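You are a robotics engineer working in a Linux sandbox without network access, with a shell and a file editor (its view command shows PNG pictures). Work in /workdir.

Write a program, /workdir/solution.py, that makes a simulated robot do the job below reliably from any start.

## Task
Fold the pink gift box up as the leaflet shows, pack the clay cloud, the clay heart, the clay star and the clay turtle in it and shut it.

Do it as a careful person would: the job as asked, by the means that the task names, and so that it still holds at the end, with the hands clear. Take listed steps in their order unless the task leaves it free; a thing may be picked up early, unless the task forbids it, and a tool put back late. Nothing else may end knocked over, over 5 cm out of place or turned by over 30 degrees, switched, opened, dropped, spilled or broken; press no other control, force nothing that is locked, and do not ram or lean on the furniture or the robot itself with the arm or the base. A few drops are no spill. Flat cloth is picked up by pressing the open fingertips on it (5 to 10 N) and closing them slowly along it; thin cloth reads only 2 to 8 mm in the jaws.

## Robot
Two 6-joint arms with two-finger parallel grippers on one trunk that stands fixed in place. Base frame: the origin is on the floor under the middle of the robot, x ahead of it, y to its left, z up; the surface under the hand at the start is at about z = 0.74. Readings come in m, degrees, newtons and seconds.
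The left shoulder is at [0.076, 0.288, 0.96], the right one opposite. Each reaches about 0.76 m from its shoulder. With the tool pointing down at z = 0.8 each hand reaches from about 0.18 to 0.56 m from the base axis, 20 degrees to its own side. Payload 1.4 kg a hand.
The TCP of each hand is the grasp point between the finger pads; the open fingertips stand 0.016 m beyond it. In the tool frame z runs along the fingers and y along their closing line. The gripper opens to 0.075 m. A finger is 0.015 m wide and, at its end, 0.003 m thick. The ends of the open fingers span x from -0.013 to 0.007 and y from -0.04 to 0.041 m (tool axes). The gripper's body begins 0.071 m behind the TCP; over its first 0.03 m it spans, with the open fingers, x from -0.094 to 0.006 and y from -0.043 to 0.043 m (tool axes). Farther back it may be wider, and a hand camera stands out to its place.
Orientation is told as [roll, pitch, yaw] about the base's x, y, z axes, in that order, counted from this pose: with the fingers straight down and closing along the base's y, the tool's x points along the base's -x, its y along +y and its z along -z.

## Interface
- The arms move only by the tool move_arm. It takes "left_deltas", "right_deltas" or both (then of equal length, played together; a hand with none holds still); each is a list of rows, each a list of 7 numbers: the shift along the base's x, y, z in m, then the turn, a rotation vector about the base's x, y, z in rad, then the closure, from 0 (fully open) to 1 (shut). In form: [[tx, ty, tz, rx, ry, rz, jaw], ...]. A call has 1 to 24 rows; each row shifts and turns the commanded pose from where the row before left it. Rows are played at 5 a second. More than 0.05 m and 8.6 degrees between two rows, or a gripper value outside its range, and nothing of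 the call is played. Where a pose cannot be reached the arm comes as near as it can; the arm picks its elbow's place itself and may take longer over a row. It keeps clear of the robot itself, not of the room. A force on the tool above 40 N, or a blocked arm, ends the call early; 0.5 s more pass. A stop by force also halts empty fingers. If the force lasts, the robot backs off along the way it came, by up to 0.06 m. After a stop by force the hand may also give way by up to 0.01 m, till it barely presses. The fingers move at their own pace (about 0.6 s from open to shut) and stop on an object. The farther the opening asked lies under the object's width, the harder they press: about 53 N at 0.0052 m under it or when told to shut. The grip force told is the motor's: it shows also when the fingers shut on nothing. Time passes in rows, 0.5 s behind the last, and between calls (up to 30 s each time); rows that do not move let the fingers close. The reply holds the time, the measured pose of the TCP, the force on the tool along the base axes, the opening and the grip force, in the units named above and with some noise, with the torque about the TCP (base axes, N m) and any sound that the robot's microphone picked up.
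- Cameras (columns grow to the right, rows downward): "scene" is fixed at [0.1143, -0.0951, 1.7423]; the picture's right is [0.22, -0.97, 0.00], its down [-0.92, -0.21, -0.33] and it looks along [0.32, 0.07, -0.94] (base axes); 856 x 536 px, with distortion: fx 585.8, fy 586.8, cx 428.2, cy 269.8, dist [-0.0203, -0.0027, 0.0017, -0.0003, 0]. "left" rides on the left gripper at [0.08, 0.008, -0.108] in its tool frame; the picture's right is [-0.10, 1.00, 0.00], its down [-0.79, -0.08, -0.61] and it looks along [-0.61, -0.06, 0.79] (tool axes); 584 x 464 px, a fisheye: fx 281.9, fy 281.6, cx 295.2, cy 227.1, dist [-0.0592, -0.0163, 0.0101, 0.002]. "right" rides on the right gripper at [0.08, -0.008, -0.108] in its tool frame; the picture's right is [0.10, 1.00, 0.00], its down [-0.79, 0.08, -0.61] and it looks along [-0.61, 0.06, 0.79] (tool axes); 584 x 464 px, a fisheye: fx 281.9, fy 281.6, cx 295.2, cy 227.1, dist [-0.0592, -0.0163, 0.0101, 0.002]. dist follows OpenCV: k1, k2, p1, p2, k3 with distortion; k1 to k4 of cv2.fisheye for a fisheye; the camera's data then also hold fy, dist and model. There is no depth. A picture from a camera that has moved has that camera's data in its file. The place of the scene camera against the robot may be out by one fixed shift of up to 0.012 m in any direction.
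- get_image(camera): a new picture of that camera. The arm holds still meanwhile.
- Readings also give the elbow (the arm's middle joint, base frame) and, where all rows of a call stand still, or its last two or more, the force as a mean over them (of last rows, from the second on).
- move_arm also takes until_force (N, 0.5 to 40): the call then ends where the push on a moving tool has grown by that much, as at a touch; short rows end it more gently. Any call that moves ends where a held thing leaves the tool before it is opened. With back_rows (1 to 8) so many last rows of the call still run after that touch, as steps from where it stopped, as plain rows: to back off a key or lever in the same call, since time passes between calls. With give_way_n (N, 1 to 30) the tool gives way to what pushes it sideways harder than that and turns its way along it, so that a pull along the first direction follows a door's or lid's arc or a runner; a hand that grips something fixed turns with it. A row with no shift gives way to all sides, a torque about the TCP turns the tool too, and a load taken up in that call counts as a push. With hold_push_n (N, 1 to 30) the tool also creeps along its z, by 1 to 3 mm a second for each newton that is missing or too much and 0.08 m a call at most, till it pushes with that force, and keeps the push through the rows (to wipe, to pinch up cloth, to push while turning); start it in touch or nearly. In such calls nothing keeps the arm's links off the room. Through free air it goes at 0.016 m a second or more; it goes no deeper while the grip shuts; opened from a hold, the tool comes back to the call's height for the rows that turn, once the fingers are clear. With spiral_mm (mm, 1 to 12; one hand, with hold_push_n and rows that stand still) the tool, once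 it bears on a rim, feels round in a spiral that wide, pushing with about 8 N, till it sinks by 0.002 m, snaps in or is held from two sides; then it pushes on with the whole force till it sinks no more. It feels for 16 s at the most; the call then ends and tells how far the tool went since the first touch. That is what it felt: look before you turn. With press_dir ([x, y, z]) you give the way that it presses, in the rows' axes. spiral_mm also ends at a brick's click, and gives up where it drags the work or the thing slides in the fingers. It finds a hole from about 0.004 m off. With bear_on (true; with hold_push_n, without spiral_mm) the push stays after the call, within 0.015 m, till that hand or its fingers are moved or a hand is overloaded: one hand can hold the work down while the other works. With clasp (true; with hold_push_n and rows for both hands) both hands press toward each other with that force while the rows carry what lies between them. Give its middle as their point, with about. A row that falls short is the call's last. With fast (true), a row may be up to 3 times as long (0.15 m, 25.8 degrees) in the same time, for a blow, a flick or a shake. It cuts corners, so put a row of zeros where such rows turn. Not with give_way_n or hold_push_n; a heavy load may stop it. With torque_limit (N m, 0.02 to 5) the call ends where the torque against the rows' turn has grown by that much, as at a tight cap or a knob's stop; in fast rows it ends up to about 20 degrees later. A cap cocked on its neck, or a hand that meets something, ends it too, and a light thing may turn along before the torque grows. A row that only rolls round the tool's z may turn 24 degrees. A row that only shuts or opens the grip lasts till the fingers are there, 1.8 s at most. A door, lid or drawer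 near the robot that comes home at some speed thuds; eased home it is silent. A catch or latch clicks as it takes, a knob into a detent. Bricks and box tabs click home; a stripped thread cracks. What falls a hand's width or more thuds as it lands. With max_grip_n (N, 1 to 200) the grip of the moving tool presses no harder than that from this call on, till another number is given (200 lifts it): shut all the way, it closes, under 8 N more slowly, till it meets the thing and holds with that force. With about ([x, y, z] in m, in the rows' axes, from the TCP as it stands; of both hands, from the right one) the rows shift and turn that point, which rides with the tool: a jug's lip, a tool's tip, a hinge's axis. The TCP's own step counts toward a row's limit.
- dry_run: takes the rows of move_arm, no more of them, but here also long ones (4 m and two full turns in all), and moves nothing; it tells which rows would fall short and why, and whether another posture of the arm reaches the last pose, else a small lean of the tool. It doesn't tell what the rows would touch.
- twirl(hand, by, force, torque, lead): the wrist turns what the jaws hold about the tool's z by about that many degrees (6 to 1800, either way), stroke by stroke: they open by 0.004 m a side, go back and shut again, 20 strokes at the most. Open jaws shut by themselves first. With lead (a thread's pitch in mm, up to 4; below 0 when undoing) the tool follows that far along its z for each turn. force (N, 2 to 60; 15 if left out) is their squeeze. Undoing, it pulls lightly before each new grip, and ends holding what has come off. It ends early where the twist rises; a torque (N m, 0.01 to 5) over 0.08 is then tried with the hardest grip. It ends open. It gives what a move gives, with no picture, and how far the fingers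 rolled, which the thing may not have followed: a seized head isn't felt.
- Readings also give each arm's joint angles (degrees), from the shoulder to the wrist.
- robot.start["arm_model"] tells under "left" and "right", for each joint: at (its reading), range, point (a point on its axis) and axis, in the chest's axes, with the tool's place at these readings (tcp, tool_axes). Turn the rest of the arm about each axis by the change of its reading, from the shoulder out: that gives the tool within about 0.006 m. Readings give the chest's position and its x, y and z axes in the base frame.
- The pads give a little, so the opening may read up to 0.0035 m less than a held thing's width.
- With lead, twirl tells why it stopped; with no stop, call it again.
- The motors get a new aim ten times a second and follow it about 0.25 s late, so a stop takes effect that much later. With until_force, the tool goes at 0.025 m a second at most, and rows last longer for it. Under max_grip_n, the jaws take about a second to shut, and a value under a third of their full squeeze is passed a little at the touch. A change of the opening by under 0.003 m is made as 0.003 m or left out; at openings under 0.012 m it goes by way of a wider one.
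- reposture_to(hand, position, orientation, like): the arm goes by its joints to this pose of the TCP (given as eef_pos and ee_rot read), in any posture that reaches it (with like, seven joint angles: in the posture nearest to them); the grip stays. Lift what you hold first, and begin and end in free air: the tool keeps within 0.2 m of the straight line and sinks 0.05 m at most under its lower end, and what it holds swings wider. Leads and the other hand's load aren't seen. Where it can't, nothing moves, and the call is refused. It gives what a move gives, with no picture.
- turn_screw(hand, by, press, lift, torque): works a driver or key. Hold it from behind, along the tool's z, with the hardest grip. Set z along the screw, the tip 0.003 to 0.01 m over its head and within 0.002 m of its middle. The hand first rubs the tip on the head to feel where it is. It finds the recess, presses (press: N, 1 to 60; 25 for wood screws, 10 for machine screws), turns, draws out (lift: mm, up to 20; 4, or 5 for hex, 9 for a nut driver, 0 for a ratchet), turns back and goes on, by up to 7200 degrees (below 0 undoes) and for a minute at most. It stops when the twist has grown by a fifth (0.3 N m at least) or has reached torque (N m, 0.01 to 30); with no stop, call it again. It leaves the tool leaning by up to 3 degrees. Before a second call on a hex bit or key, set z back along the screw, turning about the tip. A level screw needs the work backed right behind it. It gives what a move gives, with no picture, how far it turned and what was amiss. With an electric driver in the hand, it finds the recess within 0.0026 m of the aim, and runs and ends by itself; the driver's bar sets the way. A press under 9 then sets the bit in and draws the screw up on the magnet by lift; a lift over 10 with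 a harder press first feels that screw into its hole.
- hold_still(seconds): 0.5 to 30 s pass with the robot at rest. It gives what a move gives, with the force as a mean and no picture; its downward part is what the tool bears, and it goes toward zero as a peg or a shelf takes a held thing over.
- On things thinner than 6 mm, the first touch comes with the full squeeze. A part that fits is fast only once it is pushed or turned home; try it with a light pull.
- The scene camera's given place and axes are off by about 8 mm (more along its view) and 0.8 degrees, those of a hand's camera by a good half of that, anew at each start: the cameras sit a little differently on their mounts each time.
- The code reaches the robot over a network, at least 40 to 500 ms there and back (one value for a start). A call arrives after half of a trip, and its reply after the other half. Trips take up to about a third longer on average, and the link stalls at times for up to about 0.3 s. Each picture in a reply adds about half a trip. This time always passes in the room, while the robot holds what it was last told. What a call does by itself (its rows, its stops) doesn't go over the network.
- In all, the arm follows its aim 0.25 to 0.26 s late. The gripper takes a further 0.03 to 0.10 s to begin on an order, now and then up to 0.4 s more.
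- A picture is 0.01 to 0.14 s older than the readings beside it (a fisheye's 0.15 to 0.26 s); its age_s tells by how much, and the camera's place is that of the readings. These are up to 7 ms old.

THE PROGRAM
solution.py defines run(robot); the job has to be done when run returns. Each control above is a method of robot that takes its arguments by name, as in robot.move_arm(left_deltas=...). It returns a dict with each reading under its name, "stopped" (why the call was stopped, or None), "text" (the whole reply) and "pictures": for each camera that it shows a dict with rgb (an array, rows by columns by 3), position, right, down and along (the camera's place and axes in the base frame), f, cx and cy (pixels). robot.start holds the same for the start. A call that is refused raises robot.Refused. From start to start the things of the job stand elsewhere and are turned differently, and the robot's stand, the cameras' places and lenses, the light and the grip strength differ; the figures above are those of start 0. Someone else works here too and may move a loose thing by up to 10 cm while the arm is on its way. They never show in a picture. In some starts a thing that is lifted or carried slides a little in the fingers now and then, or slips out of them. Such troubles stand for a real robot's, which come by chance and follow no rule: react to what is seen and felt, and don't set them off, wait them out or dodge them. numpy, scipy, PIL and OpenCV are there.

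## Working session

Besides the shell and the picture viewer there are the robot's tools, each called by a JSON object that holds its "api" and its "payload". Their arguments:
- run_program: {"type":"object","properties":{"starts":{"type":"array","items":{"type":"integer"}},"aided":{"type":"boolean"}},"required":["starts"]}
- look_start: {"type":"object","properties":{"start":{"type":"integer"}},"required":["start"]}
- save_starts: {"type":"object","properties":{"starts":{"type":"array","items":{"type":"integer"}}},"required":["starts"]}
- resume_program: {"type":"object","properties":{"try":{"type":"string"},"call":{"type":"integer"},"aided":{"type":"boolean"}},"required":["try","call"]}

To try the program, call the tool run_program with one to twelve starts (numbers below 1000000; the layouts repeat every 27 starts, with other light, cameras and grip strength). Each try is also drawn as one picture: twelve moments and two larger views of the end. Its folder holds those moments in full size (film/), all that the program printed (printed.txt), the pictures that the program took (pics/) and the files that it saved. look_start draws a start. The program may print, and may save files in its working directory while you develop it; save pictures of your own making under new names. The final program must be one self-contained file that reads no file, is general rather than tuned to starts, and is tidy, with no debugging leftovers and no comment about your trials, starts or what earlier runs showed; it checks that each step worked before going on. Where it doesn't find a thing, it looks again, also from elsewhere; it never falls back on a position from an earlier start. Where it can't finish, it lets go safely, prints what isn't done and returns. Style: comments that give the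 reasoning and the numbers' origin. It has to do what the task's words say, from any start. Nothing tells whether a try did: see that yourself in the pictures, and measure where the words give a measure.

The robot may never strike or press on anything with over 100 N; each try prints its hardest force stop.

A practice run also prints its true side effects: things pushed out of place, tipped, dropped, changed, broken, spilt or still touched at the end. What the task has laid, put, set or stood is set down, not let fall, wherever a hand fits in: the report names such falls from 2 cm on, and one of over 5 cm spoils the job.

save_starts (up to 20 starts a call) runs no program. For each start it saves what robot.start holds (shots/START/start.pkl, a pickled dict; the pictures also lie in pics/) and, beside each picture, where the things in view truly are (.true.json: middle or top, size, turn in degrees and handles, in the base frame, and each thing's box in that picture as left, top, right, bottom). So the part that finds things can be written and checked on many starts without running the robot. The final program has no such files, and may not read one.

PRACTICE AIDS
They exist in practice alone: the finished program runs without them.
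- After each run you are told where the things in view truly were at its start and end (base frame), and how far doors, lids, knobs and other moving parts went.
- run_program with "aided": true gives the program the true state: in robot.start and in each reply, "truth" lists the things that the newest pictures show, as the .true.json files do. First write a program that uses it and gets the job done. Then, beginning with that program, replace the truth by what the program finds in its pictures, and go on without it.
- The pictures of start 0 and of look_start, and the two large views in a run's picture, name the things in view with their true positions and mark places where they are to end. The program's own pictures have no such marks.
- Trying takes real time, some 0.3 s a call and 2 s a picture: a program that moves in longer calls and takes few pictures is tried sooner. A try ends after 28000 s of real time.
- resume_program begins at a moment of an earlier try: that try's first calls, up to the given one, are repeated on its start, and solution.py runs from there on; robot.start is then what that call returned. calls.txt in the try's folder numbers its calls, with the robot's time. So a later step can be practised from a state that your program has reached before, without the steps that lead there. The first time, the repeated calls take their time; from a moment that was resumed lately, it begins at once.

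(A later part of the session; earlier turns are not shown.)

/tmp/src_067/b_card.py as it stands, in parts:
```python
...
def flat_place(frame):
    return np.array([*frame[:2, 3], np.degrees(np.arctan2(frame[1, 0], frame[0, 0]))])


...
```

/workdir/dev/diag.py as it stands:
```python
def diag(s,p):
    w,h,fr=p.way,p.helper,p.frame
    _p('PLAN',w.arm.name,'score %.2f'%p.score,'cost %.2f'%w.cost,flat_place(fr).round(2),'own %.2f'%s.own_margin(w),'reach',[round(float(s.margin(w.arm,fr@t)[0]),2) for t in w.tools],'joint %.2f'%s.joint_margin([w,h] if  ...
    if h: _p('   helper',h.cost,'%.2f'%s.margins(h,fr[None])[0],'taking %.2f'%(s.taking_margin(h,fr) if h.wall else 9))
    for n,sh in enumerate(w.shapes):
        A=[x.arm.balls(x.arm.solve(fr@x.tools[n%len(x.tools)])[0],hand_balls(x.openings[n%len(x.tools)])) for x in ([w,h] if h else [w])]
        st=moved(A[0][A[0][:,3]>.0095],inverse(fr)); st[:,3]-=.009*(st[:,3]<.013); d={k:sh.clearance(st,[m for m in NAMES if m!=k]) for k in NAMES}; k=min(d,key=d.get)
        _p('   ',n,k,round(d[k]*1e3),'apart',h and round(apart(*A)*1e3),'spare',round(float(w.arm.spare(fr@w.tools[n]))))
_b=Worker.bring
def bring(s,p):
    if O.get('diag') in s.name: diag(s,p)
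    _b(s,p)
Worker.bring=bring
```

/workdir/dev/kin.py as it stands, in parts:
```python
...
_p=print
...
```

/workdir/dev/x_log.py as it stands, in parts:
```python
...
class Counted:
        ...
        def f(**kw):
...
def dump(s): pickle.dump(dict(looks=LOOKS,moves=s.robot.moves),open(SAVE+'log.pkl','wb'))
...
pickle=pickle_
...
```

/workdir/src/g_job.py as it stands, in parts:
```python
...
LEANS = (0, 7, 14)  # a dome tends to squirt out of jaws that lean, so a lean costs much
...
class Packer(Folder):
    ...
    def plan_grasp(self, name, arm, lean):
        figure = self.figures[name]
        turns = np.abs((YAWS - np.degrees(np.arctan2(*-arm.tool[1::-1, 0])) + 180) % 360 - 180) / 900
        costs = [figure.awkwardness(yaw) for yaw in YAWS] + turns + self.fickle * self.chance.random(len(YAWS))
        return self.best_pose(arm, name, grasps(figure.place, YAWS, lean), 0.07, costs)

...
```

```bash
cd /workdir; cat src/d_sight.py
```

```text
# ---------------------------------------------------------------------------
# Seeing. One Kalman filter holds the card's place and creases together with
# the errors of the arms' readings and of the cameras' places. It is fed with
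# the edges of the pink card, which each picture is searched for near where
# the filter expects them.
# ---------------------------------------------------------------------------
PLACE, CREASES = slice(0, 3), slice(3, 17)
TILT = slice(59, 62)  # a hand that holds the light card may lift and tip it a little
# For each hand: lasting errors of the joints, errors of this posture only, and the camera's mount.
ERRORS = {"left": slice(17, 35), "right": slice(35, 53), "scene": slice(53, 59)}
POSTURE = np.radians([0.12, 0.15, 0.15, 0.35, 0.35, 0.35])
HAND_SPREAD = [*np.radians([1.8, 1.2, 1.2, 3.3, 3, 3]), *POSTURE, *[0.0013] * 3, *[0.006] * 3]
SPREAD = np.array([0.015, 0.015, 0.07, *[0.004] * 14, *HAND_SPREAD * 2, *[0.008] * 3, *[0.014] * 3, *[1e-4] * 3])
FIGURE_HEIGHT = 0.018
TABLE_HUE = np.array([0.1, 0, -0.1])  # log of its colours over green; the cameras' casts add up to 0.08
EDGE_ON = 0.1  # sine of the angle under which a panel is too thin to show its colour
# Where creases may have come to rest when their step went wrong; those that are worked together are tried together.
RESTS = {("front", "rim", "inner"): [(0, 0, 0), (22, 0, 0), (45, 0, 0), (45, 30, 20), (55, 60, 55), (90, 85, 95)],
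         ("back", "lid"): [(0, 0), (18, 0), (35, 0), (50, 0), (20, 45), (45, 25), (45, 50), (70, 70), (88, 90)]}
RESTS |= {(name,): [-8, 15, 40, 65, 88] for name in FOLDS if name not in sum(RESTS, ())}
TRAY = [name for name in FOLDS if name.endswith(("side", "front ear", "front", "rim", "inner"))]  # square once locked


def lineage(name):
    return [name] + lineage(PANELS[name].parent) if name else []


CARRIED_BY = np.array([[fold in lineage(name) for fold in FOLDS] for name in NAMES])


def sample(image, pixels, outside):
    return cv2.remap(image.astype("float32"), pixels.astype("float32"), None, cv2.INTER_LINEAR, borderValue=outside)


def balanced(rgb):
    """Takes a camera's colour cast out: most of what is light and nearly grey is the table, whose hue is known."""
    light = rgb[::4, ::4].reshape(-1, 3) + 4
    light = light[light.max(1) > 0.5 * np.percentile(light, 88)]
    hues = np.log(light / light[:, 1:2]) - TABLE_HUE
    plain = hues[(np.abs(hues) < 0.15).all(1)]
    return rgb * np.exp(-np.median(plain, 0), dtype="float32") if len(plain) > 500 else rgb


def twists(axes, pivots):
    """For turns about these axes: the turn, and the speed of the point at the origin."""
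    return np.hstack([axes, np.cross(pivots, axes)])


class Picture(View):
    """A picture sorted into pink, unknown (the robot is in the way) and the rest."""

    def __init__(self, picture, arm, blockers):
        super().__init__(picture)
        self.arm, self.joints = arm, arm and arm.joints
        self.errors = ERRORS[arm.name if arm else "scene"]
        rgb = balanced(cv2.GaussianBlur(self.rgb.astype("float32"), (0, 0), 0.8))
        self.magenta = rgb @ np.float32([1, -2, 1])
        red, green, blue = np.moveaxis(np.log(rgb + 4), -1, 0)
        # In log colour, red + blue - 2 green is 0.39 on the card and 0 on the table; blue - red is 0.22 on the cloud.
        vivid = np.ptp(rgb, axis=-1) > 14
        self.colours = {"heart": vivid & (red - green > 0.95), "star": vivid & (green - blue > 0.65) & (red > green),
                        "turtle": vivid & (green - red > 0.2) & (green - blue > 0.2),
                        "cloud": (rgb[..., 2] - rgb[..., 0] > 7) & (blue - red > 0.1) & (green - blue < 0.1)}
        self.pink = vivid & (red + blue - 2 * green > 0.22) & (red - green > 0.18) & ~self.colours["heart"]
        self.bright = bright = rgb.max(-1)
        coloured = self.pink | np.any(list(self.colours.values()), 0)
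        self.dark = (bright < 0.36 * np.percentile(bright, 88)) & ~coloured
        arms, near = np.zeros((2, *bright.shape), "uint8")
        for *place, radius in moved(blockers, inverse(self.frame)):
            if place[2] > 0.03:
                scale = self.focal[0] / (norm(place) if self.fisheye else place[2])
                for mask, more in ((arms, 0.012), (near, 0.05)):
                    cv2.circle(mask, tuple(map(int, self.project(np.array(place)))), int((radius + more) * scale), 1, -1)
        # Deep shadow is as dark as the robot, which in a hand's picture fills the part from the fingertips down.
        near[int(self.project(apply(inverse(arm.mount), TIP))[1]) - 35 if arm else 0:] = 1
        border = ndimage.binary_dilation(ndimage.binary_opening(bright < 8, iterations=3), iterations=6)
        self.unknown = self.dark & (near > 0) | (arms > 0) & ~coloured | border

    def fingertips(self, expected):
        """The pixels of the two open fingertips: the top of the black that rises from below."""
        found = []
        for centre in expected:
            steps = np.arange(-30, 30, 0.25)
            patch = sample(self.rgb[..., 0], centre + np.stack(np.meshgrid(steps, steps), -1), 0)
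            parts = ndimage.label(patch < np.percentile(patch, [2, 70]).mean())[0]
            rows, columns = np.nonzero(parts == np.bincount(parts[-1], parts[-1] > 0).argmax())
            found.append(centre + [steps[columns[rows < rows.min() + 8]].mean(), steps[rows.min()]])
        return np.array(found)


class Edges:
    """Where a picture should show pink card end: against the room, or at a cut edge, which shows grey."""

    def __init__(self, card, camera, picture):
        eye, frames = camera[:3, 3], card.onto[EDGE_PANEL]
        face = CARD * (apply(card.into, eye)[EDGE_PANEL, 2] > CARD / 2)
        local = EDGE_POINT + np.where(EDGE_CUT, face, CARD / 2)[:, None] * UP
        points = np.einsum("nij,nj->ni", frames[:, :3, :3], local) + frames[:, :3, 3]
        normals = np.einsum("nij,nj->ni", frames[:, :3, :3], EDGE_NORMAL)
        rays, far = unit(points - eye), norm(points - eye)
        tangents = np.cross(frames[:, :3, 2], normals)
        across = unit(np.cross(tangents, rays))
        across *= np.sign(dot(across, normals))[:, None]
        points = points + across * (CARD / 2 * ~EDGE_CUT)[:, None]  # a crease is round

        def pixels(points):
            return picture.project(apply(inverse(camera), points))

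        centres = pixels(points)
        outward = unit(pixels(points + 1e-4 * tangents) - centres + 1e-9)[:, ::-1] * [1, -1]
        scale = dot(pixels(points + 1e-4 * across) - centres, outward) / 1e-4  # pixels for each m
        outward, scale = outward * np.sign(scale)[:, None], np.abs(scale) + 1e-6
        aside = across * (0.003 + 2.5 / scale.clip(100))[:, None]
        inside, outside = card.ranges(eye, points - aside), card.ranges(eye, points + aside)
        grey = CARD * np.maximum(0, -dot(normals, rays)) * EDGE_CUT * scale
        facing = np.abs(dot(frames[:, :3, 2], rays))
        shown = ((card.ranges(eye, points) > 1 - 0.004 / far) & ((outside == np.inf) | (grey > 1.6))
                 & ((inside < np.inf) | (facing < EDGE_ON) & (grey > 1.6))
                 & ((points - eye) @ camera[:3, 2] > 0.25 * far)
                 & (centres > 2).all(1) & (centres < np.array(picture.pink.shape[::-1]) - 3).all(1))
        self.picture, self.panels, self.free = picture, EDGE_PANEL[shown], outside[shown] == np.inf
        self.centres, self.outward, self.scale, self.grey = centres[shown], outward[shown], scale[shown], grey[shown]
        self.facing = facing[shown]
        self.levers = np.hstack([np.cross(points, across), across])[shown] * self.scale[:, None]

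    def along(self, image, steps, outside=0):
        return sample(image, self.centres[:, None] + steps[..., None] * self.outward[:, None], outside)

    def find(self, widths):
        """For each point, how many pixels farther out the likeliest end of pink lies; nan if there is none."""
        picture, most = self.picture, int(2.5 * widths.max()) + 2
        steps = np.arange(-most, most + 1.0)
        drop = self.along(picture.magenta, steps - 1) - self.along(picture.magenta, steps + 1)
        share = drop / np.maximum(self.along(picture.magenta, steps - 2.5), 15)
        beyond = steps + self.grey[:, None] + 4
        fits = ((drop >= np.maximum(np.roll(drop, 1, 1), np.roll(drop, -1, 1))) & (share > 0.2)
                & (self.along(picture.pink, steps - 2.5) > 0.6) & (self.along(picture.unknown, beyond, 1) < 0.4)
                & ((self.along(picture.pink, beyond) < 0.4) | ~self.free[:, None]))
        # A panel seen edge-on shows no colour; it is a dark line, which can be told only against a light ground.
        rise = self.along(picture.bright, beyond - 3) - self.along(picture.bright, beyond - 5)
        darker = rise / np.maximum(self.along(picture.bright, beyond), 15)
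        line = ((rise >= np.maximum(np.roll(rise, 1, 1), np.roll(rise, -1, 1))) & (darker > 0.15)
                & (self.along(picture.pink | picture.unknown, beyond, 1) < 0.4) & (self.along(picture.unknown, beyond - 9) < 0.4))
        edge_on = (self.facing < EDGE_ON) & self.free
        drop, share, fits = np.where(edge_on[:, None], [rise, darker, line], [drop, share, fits])
        scores = fits * np.minimum(share, 0.45) * np.exp(-0.5 * (steps / widths[:, None]) ** 2)
        rows, best = np.arange(len(scores)), scores[:, 1:-1].argmax(1) + 1
        before, peak, after = (drop[rows, best + k] for k in (-1, 0, 1))
        fine = np.clip(0.5 * (before - after) / (before - 2 * peak + after - 1e-6), -0.5, 0.5)
        return np.where(scores[rows, best] > 0.01, steps[best] + fine, np.nan)

    def verdict(self):
        """How many points the picture bears out, and how many it belies."""
        slack = 2.5 + 0.0015 * self.scale
        steps = np.column_stack([-slack, slack + self.grey + 1])
        pink = self.along(self.picture.pink, steps) > 0.5
        known = self.along(self.picture.unknown, steps, 1) < 0.5
        met = np.abs(self.find(np.full(len(slack), 2.5))) < slack
        wrong = known[:, 0] & ~pink[:, 0] & (self.facing > 0.2) | self.free & pink[:, 1]
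        lineless = ~self.free & pink.all(1) & (self.grey > 2.5)
        return met.sum(), (wrong & ~met).sum() + 0.5 * (lineless & ~met).sum()


class Figure:
    """A clay figure as seen: its middle, the ground that it covers around that, and how unsure its place is."""
    radius = 0.024

    def __init__(self, place, ground, spread):
        self.place, self.ground, self.spread = place, ground, spread

    def awkwardness(self, yaw):
        """For jaws that close across this yaw: it is best to take it where it is narrow and its flanks are parallel."""
        along, across = (self.ground @ about(UP, yaw))[:, :2].T
        widths = [np.ptp(across[np.abs(along - middle) < 0.004]) if (np.abs(along - middle) < 0.004).any() else 0
                  for middle in (-0.005, 0.005)]
        return (max(widths) + abs(widths[0] - widths[1])) / 0.1


class Fit(collections.namedtuple("Fit", "right wrong state covariance")):
    """A state of the filter, and how many points of the card's edges the pictures bear out and belie."""

    @property
    def score(self):
        return self.right - 2 * self.wrong

    @property
    def good(self):
        return self.wrong <= 0.14 * self.right + 2

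    @property
    def fair(self):
        """Panels seen edge-on belie some points even at their true place."""
        return self.wrong <= 0.33 * self.right + 4


class Sight(Rig):
    def __init__(self, robot):
        super().__init__(robot)
        self.state, self.covariance = np.zeros(len(SPREAD)), np.diag(SPREAD ** 2)
        self.card = None
        self.figures = {}
        self.taken = set()  # names of the figures that are in a hand or packed, and not looked for
        self.leaflet = None
        self.room = [-np.inf, 0.45]  # y of the walls; one may stand at the left, where the arm's foot needs this much
        self.holder = None  # how a hand holds the card by a wall, if one does

    @property
    def locked(self):
        """Whether the inner wall's tabs have gone into the floor."""
        return "click" in self.heard

    @staticmethod
    def card_of(state, flat=False):
        height, *tilt = state[TILT] * (not flat)
        frame = pose(turn([*tilt, 0]) @ about(UP, np.degrees(state[2])), [*state[:2], TABLE + height])
        return Card(frame, dict(zip(FOLDS, np.degrees(state[CREASES]))))

    def camera(self, picture, state=None):
        """The camera's true pose, and how it moves with each of its errors."""
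        errors = (self.state if state is None else state)[picture.errors]
        if picture.arm:
            chain = picture.arm.chain
            tool, points, axes = chain.forward(picture.joints + errors[:6] + errors[6:12])
            moves = [twists(axes, np.array([chain.foot, *points, points[3]]))] * 2
            # The fingertips are seen, so the camera's mount can only be turned about them.
            pivot, mount = tool @ shift(TIP), shift(-TIP) @ picture.arm.mount
        else:
            pivot, mount, moves = picture.frame, np.eye(4), []
        axes = pivot[:3, :3].T
        moves += [np.hstack([0 * axes, axes]), twists(axes, pivot[:3, 3])]
        return pivot @ pose(turn(errors[-3:]), errors[-6:-3]) @ mount, np.vstack(moves)

    def fit(self, picture, mean, covariance):
        """Iterated Kalman update; the search for edges narrows from round to round."""
        state, prior = mean.copy(), np.linalg.inv(covariance)
        for number in range(10):
            card, (camera, moves) = self.card_of(state), self.camera(picture, state)
            edges = Edges(card, camera, picture)
            if len(edges.panels) < 5:
                return Fit(0, 0, mean, covariance)
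            hinges = np.array([card.axes(name) for name in FOLDS])
            slopes = np.zeros((len(edges.panels), len(state)))
            shifts, turns = edges.levers[:, 3:], edges.levers @ twists(np.eye(3), card.frame[:3, 3]).T
            slopes[:, PLACE] = np.column_stack([shifts[:, :2], turns[:, 2]])
            slopes[:, TILT] = np.column_stack([shifts[:, 2], turns[:, :2]])
            slopes[:, CREASES] = edges.levers @ twists(-hinges[:, :3, 1], hinges[:, :3, 3]).T * CARRIED_BY[edges.panels]
            slopes[:, picture.errors] = -edges.levers @ moves.T
            widths = np.clip(np.sqrt(dot(slopes @ covariance, slopes)).clip(max=22) * 1.3 * 0.68 ** number, 1.6, None)
            misses = edges.find(widths)
            found, misses, step = np.isfinite(misses), np.nan_to_num(misses), 0 * state
            # Neighbouring points share their errors, so each counts as three times as unsure as it is.
            noise = 9 * (0.6 ** 2 + (0.0006 * edges.scale) ** 2) + widths ** 2
            for _ in range(4):
                weights = found / noise / (1 + ((misses - slopes @ step) / widths) ** 2) ** 2
                information = prior + slopes.T * weights @ slopes
                step = np.linalg.solve(information, slopes.T @ (weights * misses) + prior @ (mean - state))
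            state = state + step
        return Fit(*Edges(self.card_of(state), self.camera(picture, state)[0], picture).verdict(),
                   state, np.linalg.inv(information))

    def fit_all(self, pictures, state, covariance):
        """One picture after the other; nothing is learnt from those that do not fit."""
        fits = []
        for picture in pictures:
            if picture.arm:
                state, covariance = self.reset(picture.errors.start + np.arange(6, 12), 0, POSTURE, state, covariance)
            fits.append(self.fit(picture, state, covariance))
            if fits[-1].fair:
                state, covariance = fits[-1][2:]
        return Fit(sum(fit.right for fit in fits), sum(fit.wrong for fit in fits), state, covariance)

    def reset(self, index, value, spread, state=None, covariance=None):
        """The filter's state with some of its parts known anew."""
        state = (self.state if state is None else state).copy()
        covariance = (self.covariance if covariance is None else covariance).copy()
        index = np.arange(len(state))[index]
        covariance[index], covariance[:, index] = 0, 0
        state[index], covariance[index, index] = value, np.square(spread)
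        return state, covariance

    def seeds(self, pictures, around, far, turned):
        """The few places within this distance and turn that put most of the card on pink."""
        shape = Card(np.eye(4), self.card.angles if self.card else None)
        points = np.vstack([apply(shape.frames[name], 0.8 * panel.rim[::2] + 0.2 * panel.rim.mean(0))
                            for name, panel in PANELS.items()])
        steps = np.linspace(-far, far, 25)
        places = around + np.array(list(itertools.product(steps, steps, np.arange(-turned, turned + 1, 6))))
        scores = np.zeros(len(places))
        for picture in pictures:
            worth = cv2.GaussianBlur(np.where(picture.pink, 1.0, -1.5 * ~picture.unknown), (0, 0), 4)
            frames = inverse(self.camera(picture)[0]) @ place_at(*places.T)
            for part in np.array_split(np.arange(len(places)), 1 + len(places) // 3000):
                scores[part] += sample(worth, picture.project(apply(frames[part], points)), 0).sum(1)
        found = []
        for _ in range(3):
            found.append(places[scores.argmax()])
            scores[norm((places - found[-1]) / [0.03, 0.03, 15]) < 1] = -np.inf
        return [place * [1, 1, np.pi / 180] for place in found]

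    def study(self, pictures, far=0.12, turned=30):
        """Fits the card to pictures; tells whether it is there as believed, or within this distance and turn."""
        state, covariance = self.reset(TILT, 0, [0.005, 0.05, 0.05] if self.holder else 1e-4)
        best = self.fit_creases(pictures, state, covariance)
        if not best.good:
            looser = np.zeros(len(state))
            looser[PLACE], looser[CREASES] = [0.008, 0.008, 0.05], np.radians(4 + 4 * (np.abs(state[CREASES]) > 0.1))
            looser[[CREASES.start + FOLDS.index(name) for name in TRAY if self.locked]] = 0
            looser[TILT] = np.array([0.008, 0.1, 0.1]) * bool(self.holder)
            back = np.radians(7) * np.eye(len(state))[CREASES.start + FOLDS.index("back")]
            for sign in (0, 1, -1) if self.card.angles["back"] > 12 else [0]:
                fit = self.fit_creases(pictures, state + sign * back, covariance + np.diag(looser ** 2))
                best = fit if fit.score > best.score + 10 else best
        if not best.good:
            for seed in self.seeds(pictures, flat_place(self.card.frame), far, turned):
                fit = self.fit_creases(pictures, *self.reset(PLACE, seed, [0.012, 0.012, 0.07], state, covariance))
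                if fit.good and fit.right > 45 and fit.score > best.score + 25:
                    best = fit
        if best.fair:
            self.adopt(best)
        return best.fair

    def adopt(self, fit):
        self.state, self.covariance = fit[2:]
        self.card = self.card_of(self.state, flat=True)
        for arm in self.arms:
            arm.offsets = self.state[ERRORS[arm.name]][:12].reshape(2, 6).sum(0)

    def fit_creases(self, pictures, *prior):
        """Creases that are all but unknown are tried at each of their likely rests."""
        best = self.fit_all(pictures, *prior)
        for names, rests in RESTS.items():
            index = [CREASES.start + FOLDS.index(name) for name in names]
            if prior[1][index, index].max() > np.radians(20) ** 2:
                fits = [self.fit_all(pictures, *self.reset(index, np.radians(rest), 0.2, *prior)) for rest in rests]
                scores = [fit.score for fit in fits]
                if np.ptp(scores) > 12 and max(scores) > best.score + 10:
                    best = fits[np.argmax(scores)]
                    prior = self.reset(index, best.state[index], 0.15, *prior)
        return best

    def believe(self, card, spread=0.003, loose=(), doubt=7):
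        """After a deed: the card should now be like this, give or take this far, and some degrees in changed creases."""
        self.state[PLACE] = flat_place(card.frame) * [1, 1, np.pi / 180]
        self.covariance[PLACE, PLACE] += np.diag([1, 1, 60]) * spread ** 2
        for index, name in enumerate(FOLDS, CREASES.start):
            if self.locked and name in TRAY:
                self.state, self.covariance = self.reset([index], np.pi / 2, np.radians(2 if name in ("rim", "inner") else 0.5))
            elif name in loose or abs(card.angles[name] - self.card.angles[name]) > 0.5:
                self.state, self.covariance = self.reset([index], np.radians(card.angles[name]), np.radians(doubt))
            elif max(card.angles.values()) > 10:
                # The lid's own weight and the least touch shift where the back wall rests.
                self.covariance[index, index] += np.radians(2.5 if name == "back" else 0.7) ** 2
        self.card = self.card_of(self.state, flat=True)

    def picture(self, arm, picture=None):
        name = arm.name if arm else "scene"
        if picture is None:
            if arm:
                self.wait(0.5)  # a hand's picture is a quarter of a second old
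            picture = self.robot.get_image(camera=name)["pictures"][name]
        return Picture(picture, arm, np.vstack([other.balls() for other in self.arms if other is not arm]))

    def look(self, arm, strict=True):
        """Looks with a hand's camera, or with the scene's; gives the names of the figures seen."""
        picture = self.picture(arm)
        self.believe(self.card, 0.001)
        found, seen = self.study([picture]), self.spot_figures(picture)
        if strict and not found:
            raise Trouble("the card does not look as it should")
        return seen

    def mount_camera(self, arm, pictures):
        """Shifts the camera's mount till the open fingertips are where the pictures show them."""
        tips = TIP + np.array([[0.006, side * (arm.opening / 2 + 0.0025), 0] for side in (1, -1)])
        expected = pictures[0].project(apply(inverse(arm.mount), tips))
        pixels = np.median([picture.fingertips(expected) for picture in pictures], 0)
        rays = pictures[0].rays(pixels) @ arm.mount[:3, :3].T
        across = np.eye(3) - rays[:, :, None] * rays[:, None]
        place = np.linalg.solve(across.sum(0), np.einsum("kij,kj->i", across, tips))
        if norm(place - arm.mount[:3, 3]) < 0.025:
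            arm.mount = pose(arm.mount[:3, :3], place)

    def find_blank(self, pictures):
        """Searches the table for the flat blank, and learns the arms' errors from its known cut."""
        fits, seeds = [], []
        for x, y, heading in self.seeds(pictures[:3], np.array([0.4, 0, 0]), 0.24, 177):
            # Turned end for end about a point 0.07 m toward the lid, the blank covers nearly the same ground.
            seeds += [(x, y, heading), (x + 0.14 * np.cos(heading), y + 0.14 * np.sin(heading), heading + np.pi)]
        for seed in seeds:
            seed = *seed[:2], (seed[2] + np.pi) % (2 * np.pi) - np.pi
            fits.append(self.fit_all(pictures, self.reset(PLACE, seed, 0, 0 * SPREAD)[0], np.diag(SPREAD ** 2)))
            if fits[-1].wrong < 0.08 * fits[-1].right:
                break
        best = max(fits, key=lambda fit: fit.score)
        if not best.good or best.score < 300:
            raise Trouble("the flat blank is not to be seen")
        self.adopt(best)

    def spot_figures(self, picture):
        """Notes the figures that this picture shows better than they were known, or elsewhere; gives their names."""
        camera, seen = self.camera(picture)[0], []

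        def on_table(pixels):
            rays = picture.rays(pixels) @ camera[:3, :3].T
            far = (TABLE + FIGURE_HEIGHT / 2 + 0.001 - camera[2, 3]) / np.minimum(rays[:, 2], -1e-3)
            return camera[:3, 3] + far[:, None] * rays, far, rays

        for name, mask in picture.colours.items():
            parts = ndimage.label(ndimage.binary_closing(mask, iterations=2))[0]
            sizes = np.bincount(parts.ravel())
            for part in np.argsort(-sizes[1:])[:4] + 1 if name not in self.taken else ():
                blob = parts == part
                pixels = np.argwhere(blob)[:, ::-1]
                (place,), (far,), (ray,) = on_table([pixels.mean(0)])
                # From above a figure covers some 10 square cm, from the side 5.
                area = len(pixels) * (far / picture.focal[0]) ** 2
                if len(pixels) < 14 or not 2e-4 < area < 25e-4 or not (0.1 < place[0] < 0.9 and abs(place[1]) < 0.7):
                    continue
                # The lid's outside bears a print.
                if self.card.ranges(camera[:3, 3], place[None], ["lid"])[0] < 0.9:
                    continue
                ring = ndimage.binary_dilation(blob, iterations=4) & ~ndimage.binary_dilation(blob)
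                hidden = picture.dark[ring].mean() > 0.08 or area < 4.5e-4 or blob[[0, -1]].any() or blob[:, [0, -1]].any()
                spread = 0.001 + 0.012 * far / ray[2] ** 2 + 0.012 * hidden
                known = self.figures.get(name)
                if not known or spread < 1.3 * known.spread or norm(place - known.place) > 2 * (spread + known.spread):
                    self.figures[name] = Figure(place, on_table(pixels)[0] - place, spread)
                seen.append(name)
                break
        return seen

    def find_leaflet(self, pictures):
        """Triangulates its print, and gives those points. It stands like a tent, 0.4 m wide; it counts as a block."""
        sift, features, points = cv2.SIFT_create(contrastThreshold=0.02), [], [np.zeros((0, 3))]
        for picture in pictures:
            mask = ~ndimage.binary_dilation(ndimage.binary_opening(picture.unknown, iterations=3), iterations=5)
            spots, marks = sift.detectAndCompute(cv2.cvtColor(picture.rgb, cv2.COLOR_RGB2GRAY), mask.astype("uint8"))
            if len(spots) > 10:
                camera = self.camera(picture)[0]
                features.append((camera[:3, 3], picture.rays([spot.pt for spot in spots]) @ camera[:3, :3].T, marks))
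        for (a, rays, marks), (b, others, more) in itertools.combinations(features, 2):
            # Only rays that lie in one plane with both cameras can meet.
            unlike = cdist(marks, more) + 1e4 * (np.abs(unit(np.cross(b - a, rays)) @ others.T) > 0.02)
            first, second = np.sort(unlike, 1)[:, :2].T
            matched = (first < 0.7 * second) & (first < 230)
            rays, others = rays[matched], others[unlike.argmin(1)[matched]]
            normals = np.cross(rays, others)
            far = dot(np.cross(b - a, others), normals) / (dot(normals, normals) + 1e-12)
            points.append((a + far[:, None] * rays)[(far > 0.1) & (norm(normals) > 0.15)])
        points = np.vstack(points)
        points = points[((points > [0.36, -0.8, TABLE + 0.02]) & (points < [1.15, 0.8, TABLE + 0.3])).all(1)]
        chance, best = np.random.default_rng(0), np.zeros((0, 3))
        for _ in range(400 * (len(points) > 20)):
            a, b, c = points[chance.choice(len(points), 3, replace=False)]
            normal = unit(np.cross(b - a, c - a) + 1e-12)
            near = points[(np.abs((points - a) @ normal) < 0.012) & (norm(points - a) < 0.45)]
            if abs(normal[2]) < 0.6 and len(near) > len(best):
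                best = near
        best = best[(cdist(best, best) < 0.05).sum(1) > 3]
        if len(best) < 20:
            return best[:0]
        normal = np.linalg.svd(best - best.mean(0), full_matrices=False)[2][2]
        normal *= -np.sign(normal[2])  # the board leans back
        axes = np.array([unit(normal[:2]), unit(normal[1::-1] * [-1, 1])])
        foot = (best.mean(0) @ normal - TABLE * normal[2]) / norm(normal[:2])
        along = best[:, :2] @ axes[1]
        offsets = along - along[:, None]
        fitting = (offsets >= 0) & (offsets < 0.43)
        printed = fitting[fitting.sum(1).argmax()]
        low, high = along[printed].min(), along[printed].max()
        rim = max(0.015, 0.4 - (high - low))
        self.leaflet = axes, np.array([[foot - 0.005, low - rim], [foot + 0.2, high + rim]])
        return best[printed]

    def from_room(self, points):
        """How far these points are from the wall and from the leaflet, which is 0.29 m high at most and leans back."""
        back = 0.2 * (points[..., 2] - TABLE)
        if self.leaflet is None:
            beside = 0.52 + back - points[..., 0]  # till it is found, keep to the near half of the table
        else:
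            axes, (low, high) = self.leaflet
            local = points[..., :2] @ axes.T - back[..., None] * [1, 0]
            beside = norm(np.maximum(np.maximum(low - local, local - high), 0))
        return np.min([np.maximum(beside, points[..., 2] - TABLE - 0.29),
                       points[..., 1] - self.room[0], self.room[1] - points[..., 1]], 0)
```

```bash
cd /workdir; sleep 200; cat /tmp/kinB.txt; awk 'length>120{print FILENAME":"FNR": "length}' src/*.py | wc -l;  awk 'length>124{print FILENAME":"FNR": "length}' src/*.py
```

```text
30 LEFT packing the cloud 112s robot 1169s <t r0.29 l44 ro17 b22> putuas pustas <h r0.53 l52 ro-0 b8> puheas puheas rafisi:0.70 rafisi:0.92 ralesi:0.58 fo4ea:0.56 fo3ea:0.50 fo2ea:0.36 fo1ea:0.47 rafr:0.45 rofrov:0.76 raba:0.63 belewi:0.26 beriwi:0.34 befl:0.81 past:0.89 <c r0.60 l36 ro-0 b22> <c r0.44 l48 ro-18 b22> [no way to reach the cloud] pacl:0.85 [no way to reach the cloud] pacl:0.84 [no way to reach the cloud] pacl:0.75 [no way to reach the cloud] pacl:0.77 [no way to reach the cloud] pacl:0.69 [no way to reach the cloud] pacl:0.80 [no way to reach the cloud] pacl:0.73
3 LEFT packing the cloud 116s robot 1261s <t r0.29 l40 ro29 b22> putuas pustas <h r0.53 l52 ro-0 b8> puheas puheas rafisi:0.70 rafisi:0.93 ralesi:0.84 fo4ea:0.61 fo3ea:0.46 fo2ea:0.38 fo1ea:0.49 rafr:0.47 rofrov:0.78 raba:0.63 belewi:0.28 beriwi:0.33 befl:0.77 past:0.92 <c r0.60 l44 ro17 b22> [no way to reach the cloud] pacl:0.85 <h r0.30 l28 ro-21 b22> pahe patu [no way to reach the cloud] pacl:0.85 [no way to reach the cloud] pacl:0.85 [no way to reach the cloud] pacl:0.74 <c r0.44 l60 ro-42 b22> [no way to reach the cloud] pacl:0.92 [no way to reach the cloud] pacl:0.79 [no way to reach the cloud] pacl:0.66
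57 ok 95s robot 1257s <t r0.29 l44 ro17 b22> putuas pustas <h r0.53 l52 ro-0 b8> puheas puheas rafisi:0.70 rafisi:1.00 ralesi:0.59 fo4ea:0.46 fo3ea:0.49 fo2ea:0.28 fo1ea:0.46 rafr:0.58 rofrov:0.77 raba:0.61 belewi:0.28 beriwi:0.34 befl:0.73 patu:0.97 <c r0.60 l36 ro-0 b22> <c r0.56 l32 ro-13 b22> <c r0.51 l20 ro-0 b22> [no way to reach the cloud] pacl:0.90 past pacl:0.79 pahe shli:-0.33
23
src/c_arm.py:258: 125
src/d_sight.py:145: 130
src/d_sight.py:349: 128
src/e_work.py:186: 131
src/f_steps.py:243: 125
src/f_steps.py:355: 134
src/f_steps.py:483: 125
src/g_job.py:56: 130
src/g_job.py:233: 128
```

```bash
cd /workdir; cat > /tmp/why3.py <<'E'
s=FR['work']['self']
_p(flat_place(s.card.frame),{k:f.place.round(3) for k,f in s.figures.items()})
for arm in s.arms:
    for lean in LEANS: _p(arm.name,lean,s.plan_grasp('cloud',arm,lean)[0])
import pickle; R=s.robot; s.robot=None; pickle.dump(s,open('/tmp/s3.pkl','wb'))
E
timeout 500 python3 dev/kin.py 3 why=/tmp/why3.py; cat /tmp/kinB.txt | tail -n +4
```

```text
no way to reach the cloud [('<lambda>', 331), ('pack', 241), ('carry', 159), ('drag', 38), ('plan_drag', 91)]
[ 0.46  0.   90.  ] {'cloud': array([0.49, 0.19, 0.75]), 'heart': array([0.34, 0.18, 0.75]), 'star': array([0.42, 0.04, 0.75]), 'turtle': array([0.27, 0.19, 0.75])}
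left 0 -inf
left 7 -inf
left 14 -inf
right 0 -inf
right 7 -inf
right 14 -inf
84 LEFT packing the cloud 133s robot 1142s <t r0.29 l44 ro17 b22> putuas pustas pustas <h r0.53 l52 ro-0 b8> puheas puheas rafisi:0.68 rafisi:1.00 ralesi:0.79 fo4ea:0.55 fo3ea:0.51 fo2ea:0.34 fo1ea:0.45 rafr:0.43 rofrov:0.74 raba:0.63 belewi:0.11 beriwi:0.29 befl:0.85 <c r0.60 l36 ro-0 b22> <c r0.44 l48 ro-18 b22> <c r0.44 l44 ro-32 b22> [no way to reach the cloud] pacl:0.81 [no way to reach the cloud] pacl:0.79 [no way to reach the cloud] pacl:0.76 [no way to reach the cloud] pacl:0.78 [no way to reach the cloud] pacl:0.78 [no way to reach the cloud] pacl:0.84 [no way to reach the cloud] pacl:0.77
111 ok 123s robot 1234s <t r0.29 l40 ro29 b22> putuas pustas <h r0.53 l52 ro-0 b8> puheas puheas rafisi:0.70 rafisi:1.00 ralesi:0.21 fo4ea:0.61 fo3ea:0.52 fo2ea:0.36 fo1ea:0.43 rafr:0.56 rofrov:0.77 raba:0.63 belewi:0.26 beriwi:0.30 befl:0.83 past:0.87 <c r0.60 l36 ro-0 b22> <c r0.44 l44 ro-32 b22> pacl <h r0.33 l40 ro-16 b22> pahe patu shli:-0.28
26 ok 125s robot 1082s puheas puclas pustas pustas rafisi:0.93 ralesi:-0.16 fo4ea:0.67 fo3ea:0.50 [no way to reach it] fo2ea fo2ea:-0.50 fo2ea:-0.32 fo1ea:-0.03 rafr:0.50 rofrov:0.76 raba:0.73 belewi:0.60 beriwi:0.35 befl:0.77 <t r0.65 l48 ro-0 b22> patu:0.92 pahe:0.89 pacl past shli:-0.46
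```

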